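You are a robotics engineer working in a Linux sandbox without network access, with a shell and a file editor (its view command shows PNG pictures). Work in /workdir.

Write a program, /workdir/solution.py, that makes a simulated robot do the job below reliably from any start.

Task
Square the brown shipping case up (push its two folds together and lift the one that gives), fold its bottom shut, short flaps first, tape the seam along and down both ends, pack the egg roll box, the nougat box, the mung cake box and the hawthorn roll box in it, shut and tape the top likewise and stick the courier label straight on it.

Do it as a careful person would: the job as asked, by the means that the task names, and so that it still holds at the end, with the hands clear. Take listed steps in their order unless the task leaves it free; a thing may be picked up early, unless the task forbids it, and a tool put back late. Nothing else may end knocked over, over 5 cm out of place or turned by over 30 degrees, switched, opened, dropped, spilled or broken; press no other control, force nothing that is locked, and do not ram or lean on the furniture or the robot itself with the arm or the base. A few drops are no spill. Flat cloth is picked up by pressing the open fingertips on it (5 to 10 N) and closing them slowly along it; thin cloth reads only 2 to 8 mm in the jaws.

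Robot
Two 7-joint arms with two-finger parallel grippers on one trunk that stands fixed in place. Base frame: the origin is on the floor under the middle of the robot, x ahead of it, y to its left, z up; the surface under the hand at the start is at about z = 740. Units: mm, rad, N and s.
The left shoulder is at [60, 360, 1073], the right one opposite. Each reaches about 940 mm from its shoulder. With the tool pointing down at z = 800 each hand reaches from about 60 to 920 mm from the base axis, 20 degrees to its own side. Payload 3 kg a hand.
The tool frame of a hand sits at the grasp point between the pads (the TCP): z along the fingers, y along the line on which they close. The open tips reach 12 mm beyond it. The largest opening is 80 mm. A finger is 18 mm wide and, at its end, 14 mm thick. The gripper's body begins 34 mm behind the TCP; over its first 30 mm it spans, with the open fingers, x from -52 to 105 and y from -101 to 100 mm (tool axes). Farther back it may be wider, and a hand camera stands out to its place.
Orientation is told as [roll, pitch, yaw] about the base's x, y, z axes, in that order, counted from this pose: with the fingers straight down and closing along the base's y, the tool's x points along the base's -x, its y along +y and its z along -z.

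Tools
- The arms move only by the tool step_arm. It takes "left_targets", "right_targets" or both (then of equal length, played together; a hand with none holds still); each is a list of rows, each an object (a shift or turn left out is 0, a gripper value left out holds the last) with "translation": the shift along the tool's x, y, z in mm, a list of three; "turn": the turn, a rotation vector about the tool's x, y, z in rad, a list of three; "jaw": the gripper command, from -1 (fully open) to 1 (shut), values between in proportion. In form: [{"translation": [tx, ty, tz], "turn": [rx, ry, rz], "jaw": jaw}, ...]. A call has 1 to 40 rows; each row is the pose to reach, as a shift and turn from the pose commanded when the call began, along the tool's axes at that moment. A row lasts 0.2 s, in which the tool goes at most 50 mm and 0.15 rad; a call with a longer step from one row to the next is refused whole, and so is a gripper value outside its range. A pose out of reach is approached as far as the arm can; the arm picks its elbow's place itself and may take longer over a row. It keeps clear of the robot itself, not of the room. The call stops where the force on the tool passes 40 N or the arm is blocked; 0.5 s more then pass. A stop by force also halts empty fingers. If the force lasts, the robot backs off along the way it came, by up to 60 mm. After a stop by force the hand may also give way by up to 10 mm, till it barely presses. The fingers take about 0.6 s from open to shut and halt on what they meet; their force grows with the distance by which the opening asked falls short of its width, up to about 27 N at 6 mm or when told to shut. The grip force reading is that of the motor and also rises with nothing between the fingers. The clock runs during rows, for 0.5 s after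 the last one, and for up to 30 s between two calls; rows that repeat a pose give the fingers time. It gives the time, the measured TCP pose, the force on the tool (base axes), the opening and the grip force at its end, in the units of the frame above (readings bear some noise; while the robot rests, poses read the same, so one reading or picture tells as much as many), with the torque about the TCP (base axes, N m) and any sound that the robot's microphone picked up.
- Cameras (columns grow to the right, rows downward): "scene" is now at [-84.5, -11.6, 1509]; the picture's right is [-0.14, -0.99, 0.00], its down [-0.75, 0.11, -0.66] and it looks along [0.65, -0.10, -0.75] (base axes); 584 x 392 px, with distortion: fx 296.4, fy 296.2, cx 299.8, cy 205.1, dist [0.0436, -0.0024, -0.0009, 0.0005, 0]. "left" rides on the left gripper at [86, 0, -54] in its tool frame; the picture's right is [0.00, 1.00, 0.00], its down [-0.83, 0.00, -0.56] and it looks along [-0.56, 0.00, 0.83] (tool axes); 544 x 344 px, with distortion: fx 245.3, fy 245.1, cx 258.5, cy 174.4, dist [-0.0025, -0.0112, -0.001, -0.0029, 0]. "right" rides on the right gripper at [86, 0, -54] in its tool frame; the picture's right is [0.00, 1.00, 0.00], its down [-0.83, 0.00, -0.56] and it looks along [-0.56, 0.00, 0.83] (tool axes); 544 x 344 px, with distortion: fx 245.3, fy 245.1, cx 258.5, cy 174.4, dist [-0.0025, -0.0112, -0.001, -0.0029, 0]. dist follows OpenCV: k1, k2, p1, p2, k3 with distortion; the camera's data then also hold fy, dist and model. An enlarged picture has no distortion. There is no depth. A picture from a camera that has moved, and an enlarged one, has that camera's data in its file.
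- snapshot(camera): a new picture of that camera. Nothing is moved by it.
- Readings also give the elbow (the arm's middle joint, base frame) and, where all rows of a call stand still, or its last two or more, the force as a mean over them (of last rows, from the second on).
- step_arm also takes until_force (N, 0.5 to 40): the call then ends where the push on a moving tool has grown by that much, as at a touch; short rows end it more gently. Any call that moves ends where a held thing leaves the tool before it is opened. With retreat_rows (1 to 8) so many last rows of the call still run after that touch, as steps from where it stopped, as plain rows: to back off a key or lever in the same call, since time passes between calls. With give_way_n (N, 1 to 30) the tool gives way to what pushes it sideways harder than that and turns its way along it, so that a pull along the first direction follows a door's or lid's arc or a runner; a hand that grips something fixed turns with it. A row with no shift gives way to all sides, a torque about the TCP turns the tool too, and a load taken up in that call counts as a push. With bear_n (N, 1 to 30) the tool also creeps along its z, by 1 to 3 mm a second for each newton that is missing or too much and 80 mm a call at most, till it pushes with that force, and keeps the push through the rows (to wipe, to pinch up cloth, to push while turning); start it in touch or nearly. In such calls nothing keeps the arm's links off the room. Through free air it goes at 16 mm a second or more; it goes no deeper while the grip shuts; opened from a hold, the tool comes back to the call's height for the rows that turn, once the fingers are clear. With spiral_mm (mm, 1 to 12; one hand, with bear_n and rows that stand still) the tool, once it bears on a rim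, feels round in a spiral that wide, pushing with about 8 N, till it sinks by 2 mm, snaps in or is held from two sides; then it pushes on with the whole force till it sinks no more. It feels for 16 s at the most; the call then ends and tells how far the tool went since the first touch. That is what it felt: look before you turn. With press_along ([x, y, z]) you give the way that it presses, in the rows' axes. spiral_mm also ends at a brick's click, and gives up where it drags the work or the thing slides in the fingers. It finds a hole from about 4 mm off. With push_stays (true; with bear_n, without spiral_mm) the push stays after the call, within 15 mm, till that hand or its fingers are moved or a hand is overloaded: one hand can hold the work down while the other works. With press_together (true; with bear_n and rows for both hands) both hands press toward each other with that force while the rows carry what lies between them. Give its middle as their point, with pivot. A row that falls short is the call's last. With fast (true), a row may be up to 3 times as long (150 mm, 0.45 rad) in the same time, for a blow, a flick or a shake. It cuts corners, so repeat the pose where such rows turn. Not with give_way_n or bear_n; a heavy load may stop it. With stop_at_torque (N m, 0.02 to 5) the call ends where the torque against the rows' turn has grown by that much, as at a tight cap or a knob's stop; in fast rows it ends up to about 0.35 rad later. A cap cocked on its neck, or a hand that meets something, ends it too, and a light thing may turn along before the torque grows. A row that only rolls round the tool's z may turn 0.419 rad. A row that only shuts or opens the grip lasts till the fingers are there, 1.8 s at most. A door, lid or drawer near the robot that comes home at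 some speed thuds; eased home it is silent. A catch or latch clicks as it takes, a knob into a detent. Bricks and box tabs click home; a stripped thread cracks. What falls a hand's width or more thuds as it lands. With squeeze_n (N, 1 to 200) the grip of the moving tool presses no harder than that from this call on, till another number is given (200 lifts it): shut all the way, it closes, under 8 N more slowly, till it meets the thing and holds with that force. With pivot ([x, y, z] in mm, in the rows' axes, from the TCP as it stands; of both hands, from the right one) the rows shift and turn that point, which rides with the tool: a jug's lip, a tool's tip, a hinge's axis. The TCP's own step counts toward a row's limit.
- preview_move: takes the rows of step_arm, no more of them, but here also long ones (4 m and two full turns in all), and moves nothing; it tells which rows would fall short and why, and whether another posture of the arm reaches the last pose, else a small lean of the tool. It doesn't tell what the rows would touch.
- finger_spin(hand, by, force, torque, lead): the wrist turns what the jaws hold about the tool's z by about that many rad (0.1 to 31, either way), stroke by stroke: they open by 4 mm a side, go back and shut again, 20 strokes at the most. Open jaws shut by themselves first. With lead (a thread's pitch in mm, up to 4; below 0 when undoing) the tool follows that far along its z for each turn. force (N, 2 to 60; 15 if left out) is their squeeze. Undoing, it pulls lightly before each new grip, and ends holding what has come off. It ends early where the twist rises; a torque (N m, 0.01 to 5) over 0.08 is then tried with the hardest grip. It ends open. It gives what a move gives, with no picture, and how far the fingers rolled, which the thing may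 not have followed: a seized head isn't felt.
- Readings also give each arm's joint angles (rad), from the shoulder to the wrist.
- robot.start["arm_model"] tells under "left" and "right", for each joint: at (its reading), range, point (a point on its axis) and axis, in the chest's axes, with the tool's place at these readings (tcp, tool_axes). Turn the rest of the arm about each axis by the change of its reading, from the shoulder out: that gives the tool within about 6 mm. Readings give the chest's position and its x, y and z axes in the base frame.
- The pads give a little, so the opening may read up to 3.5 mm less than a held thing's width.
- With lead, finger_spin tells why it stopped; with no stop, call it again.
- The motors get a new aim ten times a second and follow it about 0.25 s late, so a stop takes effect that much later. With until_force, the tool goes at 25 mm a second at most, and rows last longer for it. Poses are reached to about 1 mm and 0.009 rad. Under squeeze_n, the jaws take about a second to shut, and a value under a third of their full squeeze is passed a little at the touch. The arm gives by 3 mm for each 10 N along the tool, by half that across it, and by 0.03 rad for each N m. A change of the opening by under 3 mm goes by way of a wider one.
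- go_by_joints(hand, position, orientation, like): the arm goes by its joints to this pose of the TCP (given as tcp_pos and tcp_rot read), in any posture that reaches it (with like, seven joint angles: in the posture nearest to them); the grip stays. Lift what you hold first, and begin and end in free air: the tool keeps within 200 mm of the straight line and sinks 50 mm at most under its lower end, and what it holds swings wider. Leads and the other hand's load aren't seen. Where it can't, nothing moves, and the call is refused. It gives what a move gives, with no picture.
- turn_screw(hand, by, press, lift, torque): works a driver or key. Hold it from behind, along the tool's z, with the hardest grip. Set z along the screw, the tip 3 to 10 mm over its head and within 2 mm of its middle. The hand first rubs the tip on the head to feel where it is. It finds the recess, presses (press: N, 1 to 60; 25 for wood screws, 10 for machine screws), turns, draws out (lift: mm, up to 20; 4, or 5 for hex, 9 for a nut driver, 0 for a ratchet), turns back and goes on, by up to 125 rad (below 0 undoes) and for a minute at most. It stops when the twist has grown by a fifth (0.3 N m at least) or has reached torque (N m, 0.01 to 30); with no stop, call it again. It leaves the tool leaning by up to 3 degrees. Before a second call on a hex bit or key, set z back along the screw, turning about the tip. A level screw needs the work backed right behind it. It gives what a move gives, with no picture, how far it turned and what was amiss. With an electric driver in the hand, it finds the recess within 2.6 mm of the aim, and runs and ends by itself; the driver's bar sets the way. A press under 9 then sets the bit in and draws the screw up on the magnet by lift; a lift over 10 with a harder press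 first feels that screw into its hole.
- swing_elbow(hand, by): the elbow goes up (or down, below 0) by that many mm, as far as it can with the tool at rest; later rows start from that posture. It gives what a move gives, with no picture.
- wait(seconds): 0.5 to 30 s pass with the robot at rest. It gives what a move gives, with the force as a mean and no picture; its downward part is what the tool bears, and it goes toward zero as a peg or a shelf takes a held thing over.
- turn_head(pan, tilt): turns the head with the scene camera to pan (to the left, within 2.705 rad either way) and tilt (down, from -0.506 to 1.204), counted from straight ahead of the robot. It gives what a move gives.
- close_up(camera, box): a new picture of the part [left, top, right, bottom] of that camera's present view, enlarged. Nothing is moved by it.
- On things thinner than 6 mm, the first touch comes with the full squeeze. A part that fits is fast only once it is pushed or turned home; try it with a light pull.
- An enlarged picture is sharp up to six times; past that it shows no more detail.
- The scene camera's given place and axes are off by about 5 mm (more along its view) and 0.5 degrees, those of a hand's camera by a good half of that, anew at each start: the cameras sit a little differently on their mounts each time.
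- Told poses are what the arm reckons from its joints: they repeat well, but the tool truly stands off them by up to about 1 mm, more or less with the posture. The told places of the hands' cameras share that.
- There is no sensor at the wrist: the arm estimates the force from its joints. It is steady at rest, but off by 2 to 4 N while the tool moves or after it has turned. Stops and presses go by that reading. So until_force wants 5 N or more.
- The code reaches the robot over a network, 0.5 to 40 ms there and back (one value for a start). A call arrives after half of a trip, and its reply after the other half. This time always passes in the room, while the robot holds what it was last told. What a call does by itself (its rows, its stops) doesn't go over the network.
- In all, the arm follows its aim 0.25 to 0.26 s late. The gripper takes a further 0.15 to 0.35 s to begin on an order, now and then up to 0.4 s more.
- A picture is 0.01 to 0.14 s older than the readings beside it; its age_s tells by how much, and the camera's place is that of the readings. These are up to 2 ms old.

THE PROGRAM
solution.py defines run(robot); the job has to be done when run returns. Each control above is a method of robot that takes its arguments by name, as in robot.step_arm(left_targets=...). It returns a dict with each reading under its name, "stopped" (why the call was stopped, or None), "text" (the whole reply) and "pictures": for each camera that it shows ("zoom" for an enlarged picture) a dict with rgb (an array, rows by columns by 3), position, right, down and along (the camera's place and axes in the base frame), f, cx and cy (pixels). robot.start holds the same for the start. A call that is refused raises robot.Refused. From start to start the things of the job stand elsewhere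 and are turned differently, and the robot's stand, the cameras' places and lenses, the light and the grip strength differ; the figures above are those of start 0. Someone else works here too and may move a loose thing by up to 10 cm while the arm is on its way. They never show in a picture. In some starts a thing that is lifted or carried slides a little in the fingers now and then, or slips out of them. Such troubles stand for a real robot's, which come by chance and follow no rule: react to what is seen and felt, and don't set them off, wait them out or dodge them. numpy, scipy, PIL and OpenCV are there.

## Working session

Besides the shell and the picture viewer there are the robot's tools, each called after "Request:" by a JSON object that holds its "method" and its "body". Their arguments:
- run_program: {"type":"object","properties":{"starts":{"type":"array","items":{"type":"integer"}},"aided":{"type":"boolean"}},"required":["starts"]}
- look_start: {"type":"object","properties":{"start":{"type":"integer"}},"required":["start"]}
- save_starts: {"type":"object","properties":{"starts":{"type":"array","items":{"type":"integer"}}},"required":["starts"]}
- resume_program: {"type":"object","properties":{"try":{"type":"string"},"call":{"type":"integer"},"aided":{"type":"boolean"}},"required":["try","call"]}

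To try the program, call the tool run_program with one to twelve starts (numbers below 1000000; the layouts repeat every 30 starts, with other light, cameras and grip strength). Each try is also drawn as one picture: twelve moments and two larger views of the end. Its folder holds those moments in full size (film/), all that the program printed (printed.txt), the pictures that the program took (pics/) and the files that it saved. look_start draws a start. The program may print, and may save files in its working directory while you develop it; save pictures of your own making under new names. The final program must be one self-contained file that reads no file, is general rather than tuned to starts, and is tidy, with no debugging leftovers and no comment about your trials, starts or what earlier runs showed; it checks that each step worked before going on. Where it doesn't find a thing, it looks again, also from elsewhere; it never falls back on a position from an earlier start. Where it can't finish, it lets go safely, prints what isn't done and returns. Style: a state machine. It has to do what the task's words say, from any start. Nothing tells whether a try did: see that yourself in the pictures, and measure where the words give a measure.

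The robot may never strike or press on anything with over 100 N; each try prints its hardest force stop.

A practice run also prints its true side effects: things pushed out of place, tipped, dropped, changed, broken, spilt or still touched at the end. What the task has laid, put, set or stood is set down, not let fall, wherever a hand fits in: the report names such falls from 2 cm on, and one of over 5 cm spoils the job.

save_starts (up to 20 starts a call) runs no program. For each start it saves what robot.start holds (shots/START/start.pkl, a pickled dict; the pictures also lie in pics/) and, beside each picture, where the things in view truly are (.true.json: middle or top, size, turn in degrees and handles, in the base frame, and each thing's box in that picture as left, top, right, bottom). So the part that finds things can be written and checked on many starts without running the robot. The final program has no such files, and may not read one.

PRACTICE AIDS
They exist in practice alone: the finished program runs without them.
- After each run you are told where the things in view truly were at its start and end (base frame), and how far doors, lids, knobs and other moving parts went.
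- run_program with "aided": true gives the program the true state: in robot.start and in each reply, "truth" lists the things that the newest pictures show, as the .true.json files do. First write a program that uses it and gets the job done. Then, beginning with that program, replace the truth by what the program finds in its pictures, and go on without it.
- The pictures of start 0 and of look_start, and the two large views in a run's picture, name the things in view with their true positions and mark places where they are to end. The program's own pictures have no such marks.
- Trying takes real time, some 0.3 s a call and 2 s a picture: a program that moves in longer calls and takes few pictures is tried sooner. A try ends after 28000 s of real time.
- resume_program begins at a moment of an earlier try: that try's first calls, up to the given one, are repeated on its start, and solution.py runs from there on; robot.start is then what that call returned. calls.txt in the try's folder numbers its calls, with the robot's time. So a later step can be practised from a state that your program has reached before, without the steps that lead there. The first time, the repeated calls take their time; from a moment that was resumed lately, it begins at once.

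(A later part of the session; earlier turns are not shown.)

```bash
cd /workdir && sed -n 270,530p src/e_job.py
```

```text
        squeezing([(15, 5), (20, 3), (25, 2), (30, 1)], 5)
        if (arms.force("right") - arms.force("left")) @ right / 2 > 18:
            squeezing([(20, 1), (10, 3), (2, 2), (2, -10)], 5)
            raise Setback("the fold did not give")
        squeezing([(35, 1), (40, 1), (45, 1)], 5)
        back = [(40, 1), (30, 0), (20, 0), (15, -4), (15, -15)]
        arms.move(left=[stop(a, 0) for a, _ in back], right=[lift(a, s) for a, s in back], step=8, hold=2)
        arms.move(left=arms.shifted("left", 25 * UP - 4 * right), right=arms.shifted("right", 60 * UP, 80))

    def bend_over(self, case, first):
        """Leads the lifted fold up and over from the slope first, while the left hand braces the other end."""
        arms, right = self.arms, case.along
        # The case is let slide to the right meanwhile, which makes room for the left wrist.
        slide = np.clip(case.middle[1] + 272, 0, 60)

        def shift(angle):
            return np.interp(angle, [max(20, first), 85], [0, slide])

        def brace(angle, press, give=0.0):
            axes = tool_axes(leaning(-right, np.interp(angle, [20, 90], [6, 58])), right)
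            wall = case.point(shift(angle) + give - FOLD, 0, CARD) + 22 * spoke(case, angle)
            return wall + (CARD - press) * spoke(case, angle + 90) - axes @ [8, 0, 12], axes, 40

        def cradle(angle, squeeze, lower):
            axes = tool_axes(-spoke(case, 83), -case.across)
            fold = case.point(HINGE + shift(angle) + np.interp(angle, [0, 90, 180], [0, CARD, 0]), 0, CARD) + 150 * spoke(case, angle)
            p = fold - (squeeze + 0.5) * right - (4.7 + lower) * UP - axes @ [0, -40, 12]
            upright = tool_axes(-spoke(case, np.interp(angle, [100, 125], [83, 91])), -case.across)
            return p + (axes - upright) @ [0, 47, 12], upright, 80

        # The inner finger presses the top wall down a little, which brings the fold to the outer finger's pad.
        p, axes, _ = cradle(first, -12, 5)
        if case.slope > 8:
            arms.travel(left=(brace(first, -20)[0] + 170 * UP - 60 * right, *brace(first, -20)[1:]), right=(p + 170 * UP, axes, 80))
        arms.move(right=[(p + 70 * UP, axes), (p + 25 * UP, axes)], left=[brace(first, -20), brace(first, -10)])
        arms.move(right=(p, axes), left=brace(first, 2.5), step=6, hold=1)
        steps = [(first, 3), (first + 5, 4), (first + 11, 3)] + [(a, 1) for a in range(25, 91, 5) if a > first + 13]
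        arms.move(left=[brace(a, 3, np.interp(a, [9, 20, 60], [0, 2, 0])) for a, _ in steps],
                  right=[cradle(a, s, np.interp(a, [65, 85], [5, 7])) for a, s in steps], step=6, twist=3.5, hold=2)
        arms.move(left=[arms.shifted("left", z * UP - d * right) for d, z in ((4, 0), (8, 0), (14, 0), (30, 8), (70, 150))], step=20)
        arms.move(right=[cradle(a, 0, 7 if a <= 120 else 5) for a in (*range(95, 131, 5), 133)], step=6, twist=3.5, hold=2)
        arms.move(right=[cradle(a, 0, np.interp(a, [100, 160], [-4, 4])) for a in range(130, 99, -5)], step=6, twist=3.5, hold=2)
        arms.move(right=[arms.shifted("right", 30 * right + 30 * UP), arms.shifted("right", 100 * right + 60 * UP)], step=10)

    # ------------------------------------------------------------ carrying the case between both hands

    def clamp(self, poses):
        """Closes both hands on the case's ends."""
        arms = self.arms
        along = unit(poses["right"][0] - poses["left"][0])
        idle = arms.force("right") - arms.force("left")
        arms.move(**poses, step=4, hold=3)
        need((arms.force("right") - arms.force("left") - idle) @ along / 2 > 5, "the case is not between the hands")
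        self.put_down = self.lower_case

    def lower_case(self):
        arms = self.arms
        drop = min(arms.aim[hand][0][2] for hand in HANDS) - TABLE - 85
        arms.move(**{hand: arms.shifted(hand, -max(drop, 0) * UP) for hand in HANDS}, step=5, feel=8)

    def release(self, place, *steps):
        """Takes both hands off the case's ends and away."""
        arms = self.arms
        self.put_down = None
        arms.move(**both(steps), step=10)
        arms.move(left=arms.shifted("left", 110 * UP - 30 * place.along),
                  right=arms.shifted("right", 70 * UP + 120 * place.across + 20 * place.along))
        arms.rest(*HANDS)

    def reach_ends(self, case, poses, go):
        """Brings both hands to poses beside the standing case's ends."""
        (left, *left_rest), (right, *right_rest) = poses["left"], poses["right"]
        go(left=[(left + 170 * UP - 40 * case.along, *left_rest), poses["left"]],
           right=[(right + 90 * UP + 130 * case.across + 25 * case.along, *right_rest), poses["right"]])

    def stand(self):
        """Stands the lying case bottom up."""
        arms, spot = self.arms, self.spots["case"]
        if self.setbacks["stand"] and self.eyes.standing_case(RIM_BOTTOM_UP, [OPEN], spot):
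            return "shut_bottom"
        tube = need(self.eyes.lying_case([78, 60]), "the lying case is not to be seen")
        start = tube.point(75 * cos(tube.slope), 0, 78)
        low, high, end = start + 30 * UP, np.array([440, -200, 910.0]), spot.point(height=126)

        def poses(middle, angle, roll, half=108):
            grip = turn(heading(angle), -roll) @ (35 * UP - 28 * heading(angle + 90))
            return clamp_poses(middle + grip, angle, roll - 45, 22, half)

        wide = 120 + 75 * abs(cos(tube.slope))
        arms.travel(**both([poses(start + 150 * UP, tube.angle, 0, wide + 35), poses(start, tube.angle, 0, wide)]))
        self.clamp(poses(start, tube.angle, 0))
        arms.move(**both([poses(low, tube.angle, 0)]
                         + [poses(low + (high - low) * min(1, roll / 45), -90, roll) for roll in range(15, 91, 15)]
                         + [poses(end + 20 * UP, spot.angle, 90)]), step=20, twist=6)
        arms.move(**poses(end, spot.angle, 90), step=6, hold=2)
        self.release(spot, *(poses(end, spot.angle, 90, half) for half in (118, 140)))
        need(self.eyes.standing_case(RIM_BOTTOM_UP, [OPEN], spot), "the case does not stand")
        return "shut_bottom"

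    def turn_over(self):
        """Turns the case from bottom up to upright."""
        arms, spot = self.arms, self.spots["case"]
        if self.setbacks["turn_over"] and self.eyes.upright_case(spot):
            return "open_top"
        case = self.case_at(spot, RIM_BOTTOM_UP, [SHUT])
        start, high, end = case.point(height=91), np.array([480, -160, 920.0]), spot.point(height=84.5)

        def poses(point, angle, roll, half=109):
            return clamp_poses(point, angle, roll, np.interp(roll, [-180, -135, -90, -45, 0], [-45, -30, 0, 20, 25]), half)

        self.reach_ends(case, poses(start, case.angle, -180, 135), arms.travel)
        self.clamp(poses(start, case.angle, -180))
        arms.move(**both([poses(start + 30 * UP, case.angle, -180)] + [poses(high, -100, roll) for roll in range(-165, 1, 15)]
                         + [poses(end + 40 * UP, spot.angle, 0), poses(end + 6 * UP, spot.angle, 0)]),
                  step=15, twist=5.5)
        arms.move(**poses(end, spot.angle, 0), step=3, hold=2)
        self.release(spot, poses(end, spot.angle, 0, 118), poses(end + 10 * UP, spot.angle, 0, 140))
        need(self.eyes.upright_case(spot), "the case does not stand upright")
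        return "open_top"

    def case_at(self, spot, rim, flaps):
        """Finds the standing case and carries it to a spot unless it is there."""
        for _ in range(3):
            case = need(self.eyes.standing_case(rim, flaps, spot), "the case is not to be seen as it should be")
            if case.is_at(spot, 13, 4.5):
                return case
            self.carry(case, spot)
        raise Setback("the case does not stay where it is put")

    def carry(self, case, spot):
        arms = self.arms
        height, aside, roll = (86, 0, 0) if case.rim == RIM_UPRIGHT else (140, 12, 18)
        wide = 135 + FLAP * sin(max(0, -min(case.flaps[2:])))

        def poses(place, lift, half=109):
            return clamp_poses(place.point(0, aside, height + lift), place.angle, roll, 25, half)

        self.reach_ends(case, poses(case, 0, wide), arms.move)
        self.clamp(poses(case, 0))
        arms.move(**both([poses(case, 8), poses(spot, 8)]), step=10, twist=3)
        arms.move(**poses(spot, -1), step=3, hold=2)
        self.release(spot, poses(spot, 0, 118), poses(spot, 10, wide + 5))

    # ------------------------------------------------------------ flaps

    def open_top(self):
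        """Spreads the four top flaps, to let a hand in."""
        half_done = [(-44, -44, 0, 0), SPREAD] if self.setbacks["open_top"] else []
        case = self.case_at(self.spots["case"], RIM_UPRIGHT, [OPEN] + half_done)
        if max(case.flaps[:2]) > -36:
            self.spread_long_flaps(case, 90)
        self.spread_short_flaps(case)
        flaps = need(self.eyes.standing_case(RIM_UPRIGHT, [SPREAD], case), "the flaps are not spread").flaps
        need(max(flaps - SPREAD) < 10, "the flaps are not spread")
        return "pack"

    def spread_long_flaps(self, case, angle):
        """Bends both long flaps outward at once, so that the case is not pushed away."""
        arms = self.arms
        arms.travel(**{hand: [(case.point(0, SIDE[hand] * 170, case.rim + 190), *spread_long(case, hand, 0)[1:]),
                              spread_long(case, hand, 0, 10, 70)] for hand in HANDS})
        arms.move(**{hand: [spread_long(case, hand, 0, 10)] + [spread_long(case, hand, -a) for a in np.linspace(0, angle, 10)]
                     for hand in HANDS}, step=8, hold=2)
        arms.move(**{hand: [spread_long(case, hand, -angle * share) for share in (0.8, 0.55, 0.35)]
                     + [spread_long(case, hand, -angle * 0.35, above=90)] for hand in HANDS}, step=15)

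    def spread_short_flaps(self, case):
        arms = self.arms
        arms.travel(**{hand: [(case.point(SIDE[hand] * 100, SIDE[hand] * 110, case.rim + 150), None),
                              at_short(case, hand, 0, -1, 10, 60)] for hand in HANDS})
        arms.move(**{hand: [at_short(case, hand, 0, -1, 10)] + [at_short(case, hand, -a, -1) for a in range(0, 66, 13)]
                     for hand in HANDS}, step=8, hold=2)
        arms.move(**{hand: [at_short(case, hand, -a, -1) for a in (45, 30, 18)] + [at_short(case, hand, -18, -1, above=70)]
                     for hand in HANDS}, step=15)
        arms.move(right=arms.shifted("right", 120 * case.across + 30 * UP))
        arms.rest(*HANDS)

    def shut_bottom(self):
        self.shut(RIM_BOTTOM_UP, OPEN, self.setbacks["shut_bottom"])
        return "tape_bottom"

    def shut_top(self):
        self.shut(RIM_UPRIGHT, SPREAD, self.setbacks["shut_top"])
        return "tape_top"

    def shut(self, rim, untouched, again):
        """Folds the short flaps, then the long ones, and leaves the left hand holding all of them down."""
        out = min(untouched[0], -33)
        half_done = [(out, out, *untouched[2:]), (out, out, 54, 54), (-10, out, 54, 54), (50, out, 65, 65), (50, 50, 65, 65), SHUT]
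        case = self.case_at(self.spots["case"], rim, [untouched] + (half_done if again else []))
        far, near, right, left = case.flaps
        if far < 25:
            if max(far, near) > -22:
                self.spread_long_flaps(case, 65)
                far, near = min(far, -34), min(near, -34)
            self.fold_short_flaps(case, min(right, left, 30) - 2, 120 if rim == RIM_BOTTOM_UP else 110)
            self.hold_short_flaps(case)
        self.fold_long_flaps(case, min(far, 35), min(near, 35), far < 25)
        self.case = need(self.eyes.held_case(case), "the flaps are not down")

    def fold_short_flaps(self, case, first, last):
        arms = self.arms
        arms.travel(**{hand: [(case.point(SIDE[hand] * 150, SIDE[hand] * 60, case.rim + 170), at_short(case, hand, 0, 1)[1]),
                              at_short(case, hand, first, 1, 14, 60)] for hand in HANDS})
        arms.move(**{hand: [at_short(case, hand, first, 1, 10)] + [at_short(case, hand, a, 1) for a in np.linspace(first, last, 13)]
                     for hand in HANDS}, step=9, hold=2)
        arms.move(**{hand: [at_short(case, hand, a, 1) for a in (105, 90, 75, 60, 45)] + [at_short(case, hand, 45, 1, above=70)]
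                     for hand in HANDS}, step=15)
        arms.move(right=arms.shifted("right", 120 * case.across + 20 * UP))

    def hold_short_flaps(self, case):
        """The flaps spring back too far for one hand to span them, so the right hand brings its flap down first."""
        arms = self.arms

        def on_own_flap(angle, above=0.0):
            return hold_top(case, "right", 55 * cos(angle) - SHORT_FLAP_DROP + above, HALF_LONG - 55 * sin(angle) - 14, 50, gap=0)

        def on_both_flaps(angle, above=0.0):
            return hold_top(case, "left", 60 * cos(angle) - SHORT_FLAP_DROP + above, 60 * sin(angle) - 58, -58, tilt=0)

        self.elbow_out(case, left=(case.point(-20, -130, case.rim + 150), *on_both_flaps(50)[1:]))
        arms.travel(right=[on_own_flap(45, 90), on_own_flap(45, 15)])
        arms.move(right=[on_own_flap(angle) for angle in (45, 60, 75, 94)], step=8, hold=1)
        arms.travel(left=[on_both_flaps(45, 60), on_both_flaps(45, 12)])
        arms.move(left=[on_both_flaps(angle) for angle in (45, 60, 75, 95)], step=6, hold=2)

    def elbow_out(self, case, **other):
        """Gives the right arm the posture in which it works on the far side of the case."""
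        aside = [520, -420, 1090], tool_axes(-UP, case.across)
        self.arms.travel(right=aside, **other)
        need(self.arms.swing("right", aside, [-1.0, 0.5, 1.2, 2.2, -0.5, 1.2, -2.0]), "the right elbow does not go out")

    def fold_long_flaps(self, case, far, near, holding):
        """The right hand folds the far flap, the left one the near flap, and then turns to hold both."""
        arms = self.arms
        if holding:
            arms.move(right=arms.shifted("right", 110 * UP + 6 * case.across), step=25)
        else:
            self.elbow_out(case, left=(case.point(45, -170, case.rim + 170), fold_long(case, "left", near)[1]))
        arms.move(right=[fold_long(case, "right", far, 15, 70), fold_long(case, "right", far, 10)], step=25)
        arms.move(right=[fold_long(case, "right", a) for a in np.linspace(far, 88, 12)] + [fold_long(case, "right", 90, -4)],
                  step=8, hold=2)
        need(np.linalg.norm(arms.force("right")) < 20, "the far flap does not go down")
        rise = [arms.shifted("left", 115 * UP - 28 * case.across, 80)] if holding else []
        arms.move(left=rise + [fold_long(case, "left", near, 15, 70), fold_long(case, "left", near, 10)], step=25)
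        arms.move(left=[fold_long(case, "left", a) for a in np.linspace(near, 88, 12)], step=8)
        arms.move(left=[hold_top(case, "left", 0, 47 * cos(yaw) - 2, 47 * sin(yaw) - 21, yaw) for yaw in (0, 13, 26)], twist=4)
        arms.move(left=arms.shifted("left", -4 * UP), step=2, hold=2)
        arms.move(right=[arms.shifted("right", 30 * UP + 20 * case.across), arms.shifted("right", 120 * UP + 130 * case.across)],
                  step=20)
        arms.rest("right")

    # ------------------------------------------------------------ taping

    def tape_bottom(self):
        self.tape(self.case)
        return "turn_over"

    def tape_top(self):
        self.tape(self.case)
        return "label"
```

```bash
cd /workdir && sed -n 530,770p src/e_job.py
```

```text
        return "label"

    def tape(self, case):
        """Fetches the gun, lays the tape, puts the gun down again and looks at the seam."""
        arms = self.arms
        gun = self.pick_gun()
        level = tool_axes(-UP, -case.across)
        halfway = [650, -300, 1080], level
        waiting = gun_pose(case, -165, 1100 - TABLE - case.rim - ROLLER_REACH, 0)

        def take_back():
            if arms.gap("right") < 10:
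                return
            p = arms.aim["right"][0]
            way = [gun_pose(case, 0, 80, 0), waiting] if (p - case.middle) @ case.along > -130 else [waiting]
            arms.move(right=(at_height(p, max(p[2], way[0][0][2])), None), step=15)
            self.left_off(case)
            arms.travel(right=way + [(None, level), halfway, gun_grip(self.spots["gun"], 250)], pace=0.6)
            self.put_gun(self.spots["gun"])

        arms.move(right=gun_grip(gun, 250), step=20)
        arms.travel(right=halfway, pace=0.6)
        self.ease_elbow_out(halfway)
        self.put_down = take_back
        arms.travel(right=[(waiting[0], None), waiting], pace=0.6)
        slide = self.gun_slide()
        need(max(abs(slide)) < 13, "the gun has slid too far in the fingers")
        self.lay_tape(case, slide)
        take_back()
        need("snap" in arms.sounds, "the tape was not cut")
        case = need(self.eyes.standing_case(case.rim, [SHUT], case), "the flaps have not stayed shut")
        need(self.eyes.seam_is_taped(case), "the tape does not cover the seam")
        for hand in HANDS:
            need(self.eyes.end_is_taped(case, hand), f"the tape does not run down the {hand} end")

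    def ease_elbow_out(self, pose):
        """Swings the right elbow out, so that it clears the left arm, without shaking the gun."""
        arms = self.arms
        for posture in ([-0.92, 0.27, 1.11, 1.88, -0.26, 1.16, 0.8], [-1.12, 0.53, 1.43, 1.85, -0.56, 1.26, 1.0],
                        [-1.14, 0.87, 1.63, 1.82, -0.88, 1.45, 1.18]):
            arms.swing("right", pose, posture)
            arms.call("swing_elbow", hand="right", by=1280 - arms.reading["right_elbow"][2])
            if arms.reading["right_elbow"][1] < -520:
                return
        raise Setback("the right elbow does not go out")

    def left_off(self, case):
        arms = self.arms
        if arms.aim["left"][0][2] < 1020:
            arms.move(left=[arms.shifted("left", 60 * UP), arms.shifted("left", 100 * UP - 120 * case.across)], step=20)
            arms.rest("left")

    def lay_tape(self, case, slide):
        """Runs the gun up one end, along the seam and down the other end, feeling for each face, and cuts the tape."""
        arms = self.arms
        reach = ROLLER_REACH

        def roll(*places, step=5):
            """Takes the roller through places and tells the force on the gun at the last one."""
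            arms.move(right=[slid(gun_pose(case, *place, reach), slide) for place in places], step=step, twist=4.5, hold=3)
            return arms.force("right")

        def hold(height):
            return hold_top(case, "left", height, 10, -62, tilt=32)

        roll((-155, -TAPE_LEG, 6), (-137, -TAPE_LEG, 6), step=20)
        arms.sounds.clear()
        for wall in np.arange(-130, -106, 1.5):
            roll((wall, -TAPE_LEG, 6))
            if "rip" in arms.sounds:
                arms.sounds.clear()
                roll((wall + 3, -TAPE_LEG, 6), (wall + 3, -2, 6), step=2)
                break
        if "rip" not in arms.sounds:
            roll((-155, -TAPE_LEG / 2, 6))
            raise Setback("the tape did not take")
        edge = wall + 7
        free = roll((wall + 2, 8, 6), (wall + 4, 15, 8), (edge + 6, 18, 10), (edge + 14, 17, 10), step=4)
        for top in np.arange(15, -2, -1.0):
            if (roll((edge + 14, top, 10)) - free) @ UP > 8:
                break
        reach += top - 10
        roll((-45, 10, 10))
        # The tape now holds the flaps down; the left hand makes way for the gun and steadies the case.
        arms.move(left=[arms.shifted("left", 18 * UP), hold(15), hold(4)], step=15)
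        arms.move(left=hold(-4), step=2, hold=3)
        end = edge + 223
        roll((end - 5, 10, 10))
        # The gun leans far over for this end, so that the push has little leverage to pry the fingers open.
        free = roll((end + 3, 10, 10), (end + 14, 9, 10), (end + 19, 4, 20), (end + 22, 0, 76), (end + 22, -14, 76), step=8)
        gap = arms.gap("right")
        arms.sounds.clear()
        for wall in np.arange(end + 19, end - 4, -1.5):
            push = (roll((wall, -14, 76)) - free) @ case.along
            if "rip" in arms.sounds or push > 10 or arms.gap("right") > gap + 0.7:
                break
        roll((wall - 1.5, -14, 76), (wall - 1.5, -TAPE_LEG, 76), step=4)
        arms.sounds.clear()
        for lean in (50, 44, 38, 32, 26, 20):
            roll((wall + 0.5 + max(0, 41 - lean) * 0.45, -TAPE_LEG, lean))
            if "snap" in arms.sounds:
                break
        roll((160, -40, lean), (170, 40, 26), step=20)

    # ------------------------------------------------------------ packing

    def pack(self):
        """Puts the next box on the lower stack, unless it has slipped into the case."""
        name = next(name for name in BOXES if name not in self.packed)
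        stack = int(np.argmin(self.stacks))
        case = self.case_at(self.spots["pack"], RIM_UPRIGHT, [SPREAD])
        slipped_in = self.setbacks["pack"] and self.look_in(case, name, stack)
        self.stacks[stack] += BOXES[name] if slipped_in else self.put_in(case, name, stack)
        self.packed.append(name)
        self.setbacks["pack"] = 0
        return "pack" if len(self.packed) < len(BOXES) else "shut_top"

    def look_in(self, case, name, stack):
        """Whether a box is to be seen in the case."""
        p, axes = box_in_case(case, stack, self.stacks[stack])
        self.arms.travel(left=(at_height(p, 990), axes))
        seen = self.eyes.is_packed(name, case)
        self.arms.rest("left")
        return seen

    def put_in(self, case, name, stack):
        """Fetches a box, sets it on a stack and tells its height."""
        arms = self.arms
        box = self.pick_box(name)
        case = self.eyes.standing_case(RIM_UPRIGHT, [case.flaps], case, hands_free=False) or case
        need(case.is_at(self.spots["pack"], 25, 10), "the case has moved")
        p, axes = box_in_case(case, stack, self.stacks[stack], box.width, box.height)
        arms.travel(left=(at_height(p, 990), axes))
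        arms.move(left=(p + 60 * UP, axes), step=20)
        arms.move(left=(p, axes), step=5, hold=2, feel=10)
        need(arms.gap("left") > 20, f"the {name} has slipped out")
        need(arms.aim["left"][0][2] < p[2] + 20, f"the {name} does not go in")
        self.put_down = None
        arms.grip("left", box.width + 8)
        arms.move(left=[(p + 50 * UP, axes), (at_height(p, 990), axes)], step=15)
        need(self.look_in(case, name, stack), f"the {name} is not to be seen in the case")
        return box.height

    def pick_box(self, name):
        """Lifts a box and tells how it lay. One that lies too far for the usual grip is first set down nearer."""
        arms = self.arms

        def grip(place, above=0.0):
            return clear_of_feeder(box_grip(place, above, fingers), self.unused_label)

        def put(place):
            if arms.gap("left") > 20:
                arms.travel(left=[(at_height(arms.aim["left"][0], 980), None), grip(place, 200), grip(place, 30)])
                arms.move(left=grip(place, -2), step=4, feel=8)
            self.put_down = None
            arms.grip("left", 62)
            arms.move(left=arms.shifted("left", 80 * UP))

        for _ in range(self.TRIES):
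            box = need(self.eyes.box(name), f"the {name} is not to be seen")
            fingers = stretched_fingers(box)
            arms.travel(left=grip(box, 200) + (62,))
            box = self.close_in("left", box, grip, (110, 50), lambda near: self.eyes.box(name, near))
            if box:
                arms.move(left=grip(box, 25))
                if not arms.move(left=grip(box), step=5, hold=1, feel=10) and abs(arms.grip("left", 0) - box.width) < 6:
                    self.put_down = lambda: put(box)
                    arms.move(left=[grip(box, 20), grip(box, 200)], step=25)
                    if fingers is None:
                        return box
                    put(Place(self.spots["box"].middle, box.angle, foot=0, height=box.height))
                arms.grip("left", 62)
            arms.rest("left")
        raise Setback(f"the {name} is not in the fingers")

    # ------------------------------------------------------------ the label

    def label(self):
        """Takes the case away from the feeder, lays the label along its far flap and presses it on."""
        case = self.case_at(self.spots["label"], RIM_UPRIGHT, [SHUT])
        again = self.setbacks["label"]
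        if not (again and self.eyes.stuck_label(case)):
            # A label that is neither on the case nor on its feeder still clings to a finger.
            if not again or self.eyes.label():
                self.pick_label()
            self.lay_label(self.eyes.standing_case(RIM_UPRIGHT, [SHUT], case, hands_free=False) or case)
        label = need(self.eyes.stuck_label(case), "the label is not on the case")
        self.press_label(label, case.rim + CARD / 2)
        label = need(self.eyes.stuck_label(case), "the label has not stayed on the case")
        case = need(self.eyes.standing_case(RIM_UPRIGHT, [SHUT], case), "the case is not to be seen")
        if abs(wrap(label.angle - case.angle, 180)) > 5:
            print("Not done: the label is on the case, but not straight.")
        return "return_gun"

    def pick_label(self):
        """Bends the label's free end up with the lower pad, shuts on it and peels the label off its feeder."""
        arms = self.arms
        label = need(self.eyes.label(), "the label is not to be seen")
        self.eyes.from_above("right", label.middle, label.angle, 290, 130)
        label = need(self.eyes.label(label), "the label is no longer where it was seen")
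        label = need(self.close_in("right", label, lambda at, back: label_grip(at, 0, 46, -back, 8), (90, 35), self.eyes.label),
                     "the label is no longer where it was seen")
        arms.move(right=label_grip(label, 0, 46, -15, 8))
        arms.move(right=label_grip(label, 0, 46, 14, 5), step=6, hold=1)
        arms.move(right=[label_grip(label, bend, 46) for bend in range(0, 61, 15)]
                  + [label_grip(label, 60, gap) for gap in (38, 30, 22, 14, 7, 0)], step=4, hold=5)
        arms.move(right=[arms.shifted("right", 25 * UP), arms.shifted("right", 140 * UP)], step=8)

    def lay_label(self, case):
        """Sets the label's hanging end on the flap and lowers the rest about it.

        The upper finger then holds the label down while the lower one, to which the glue clings, opens away from it."""
        arms = self.arms
        arms.travel(right=[over_flap(case, -10, 137), over_flap(case, -10, 78)])
        arms.move(right=[over_flap(case, 59.5 * cos(slope) - 38, 59.5 * sin(slope) + 14.3) for slope in range(62, 0, -10)],
                  step=4, hold=2)
        arms.move(right=[over_flap(case, 22, height, lean, gap) for height, lean, gap in
                         ((16, 20, 8), (13.5, 12, 16), (8.5, 3, 24), (2.5, -6, 30), (-1, -6, 30))], step=2, twist=3, hold=2)
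        arms.move(right=[over_flap(case, 22 + more / 2, more / 20 - 1, -6, 30 + more) for more in range(5, 31, 5)], step=1, hold=3)
        arms.move(right=[arms.shifted("right", 10 * UP), arms.shifted("right", 60 * UP)], step=10)
        arms.rest("right")

    def press_label(self, label, top):
        """Dabs each third of the label, first down its middle, then along its edges."""
        arms = self.arms

        def dab(along, height, gap):
            return label.point(along, 0, top + 12 + height), tool_axes(-UP, label.along), gap

        arms.travel(right=[dab(-30, 120, 0), dab(-30, 40, 0)])
        for gap, places in ((0, (-30, 0, 30)), (26, (30, 0, -30))):
            arms.move(right=dab(places[0], 6, gap), step=15, hold=4)
            arms.move(right=[dab(along, height, gap) for along in places for height in (6, 3, 1.5, 0, -1.5, -3, -4, -4, -4, 6)],
                      step=15)
        arms.move(right=dab(-30, 80, 26))
        arms.rest("right")


def run(robot):
    Job(robot).run()
```

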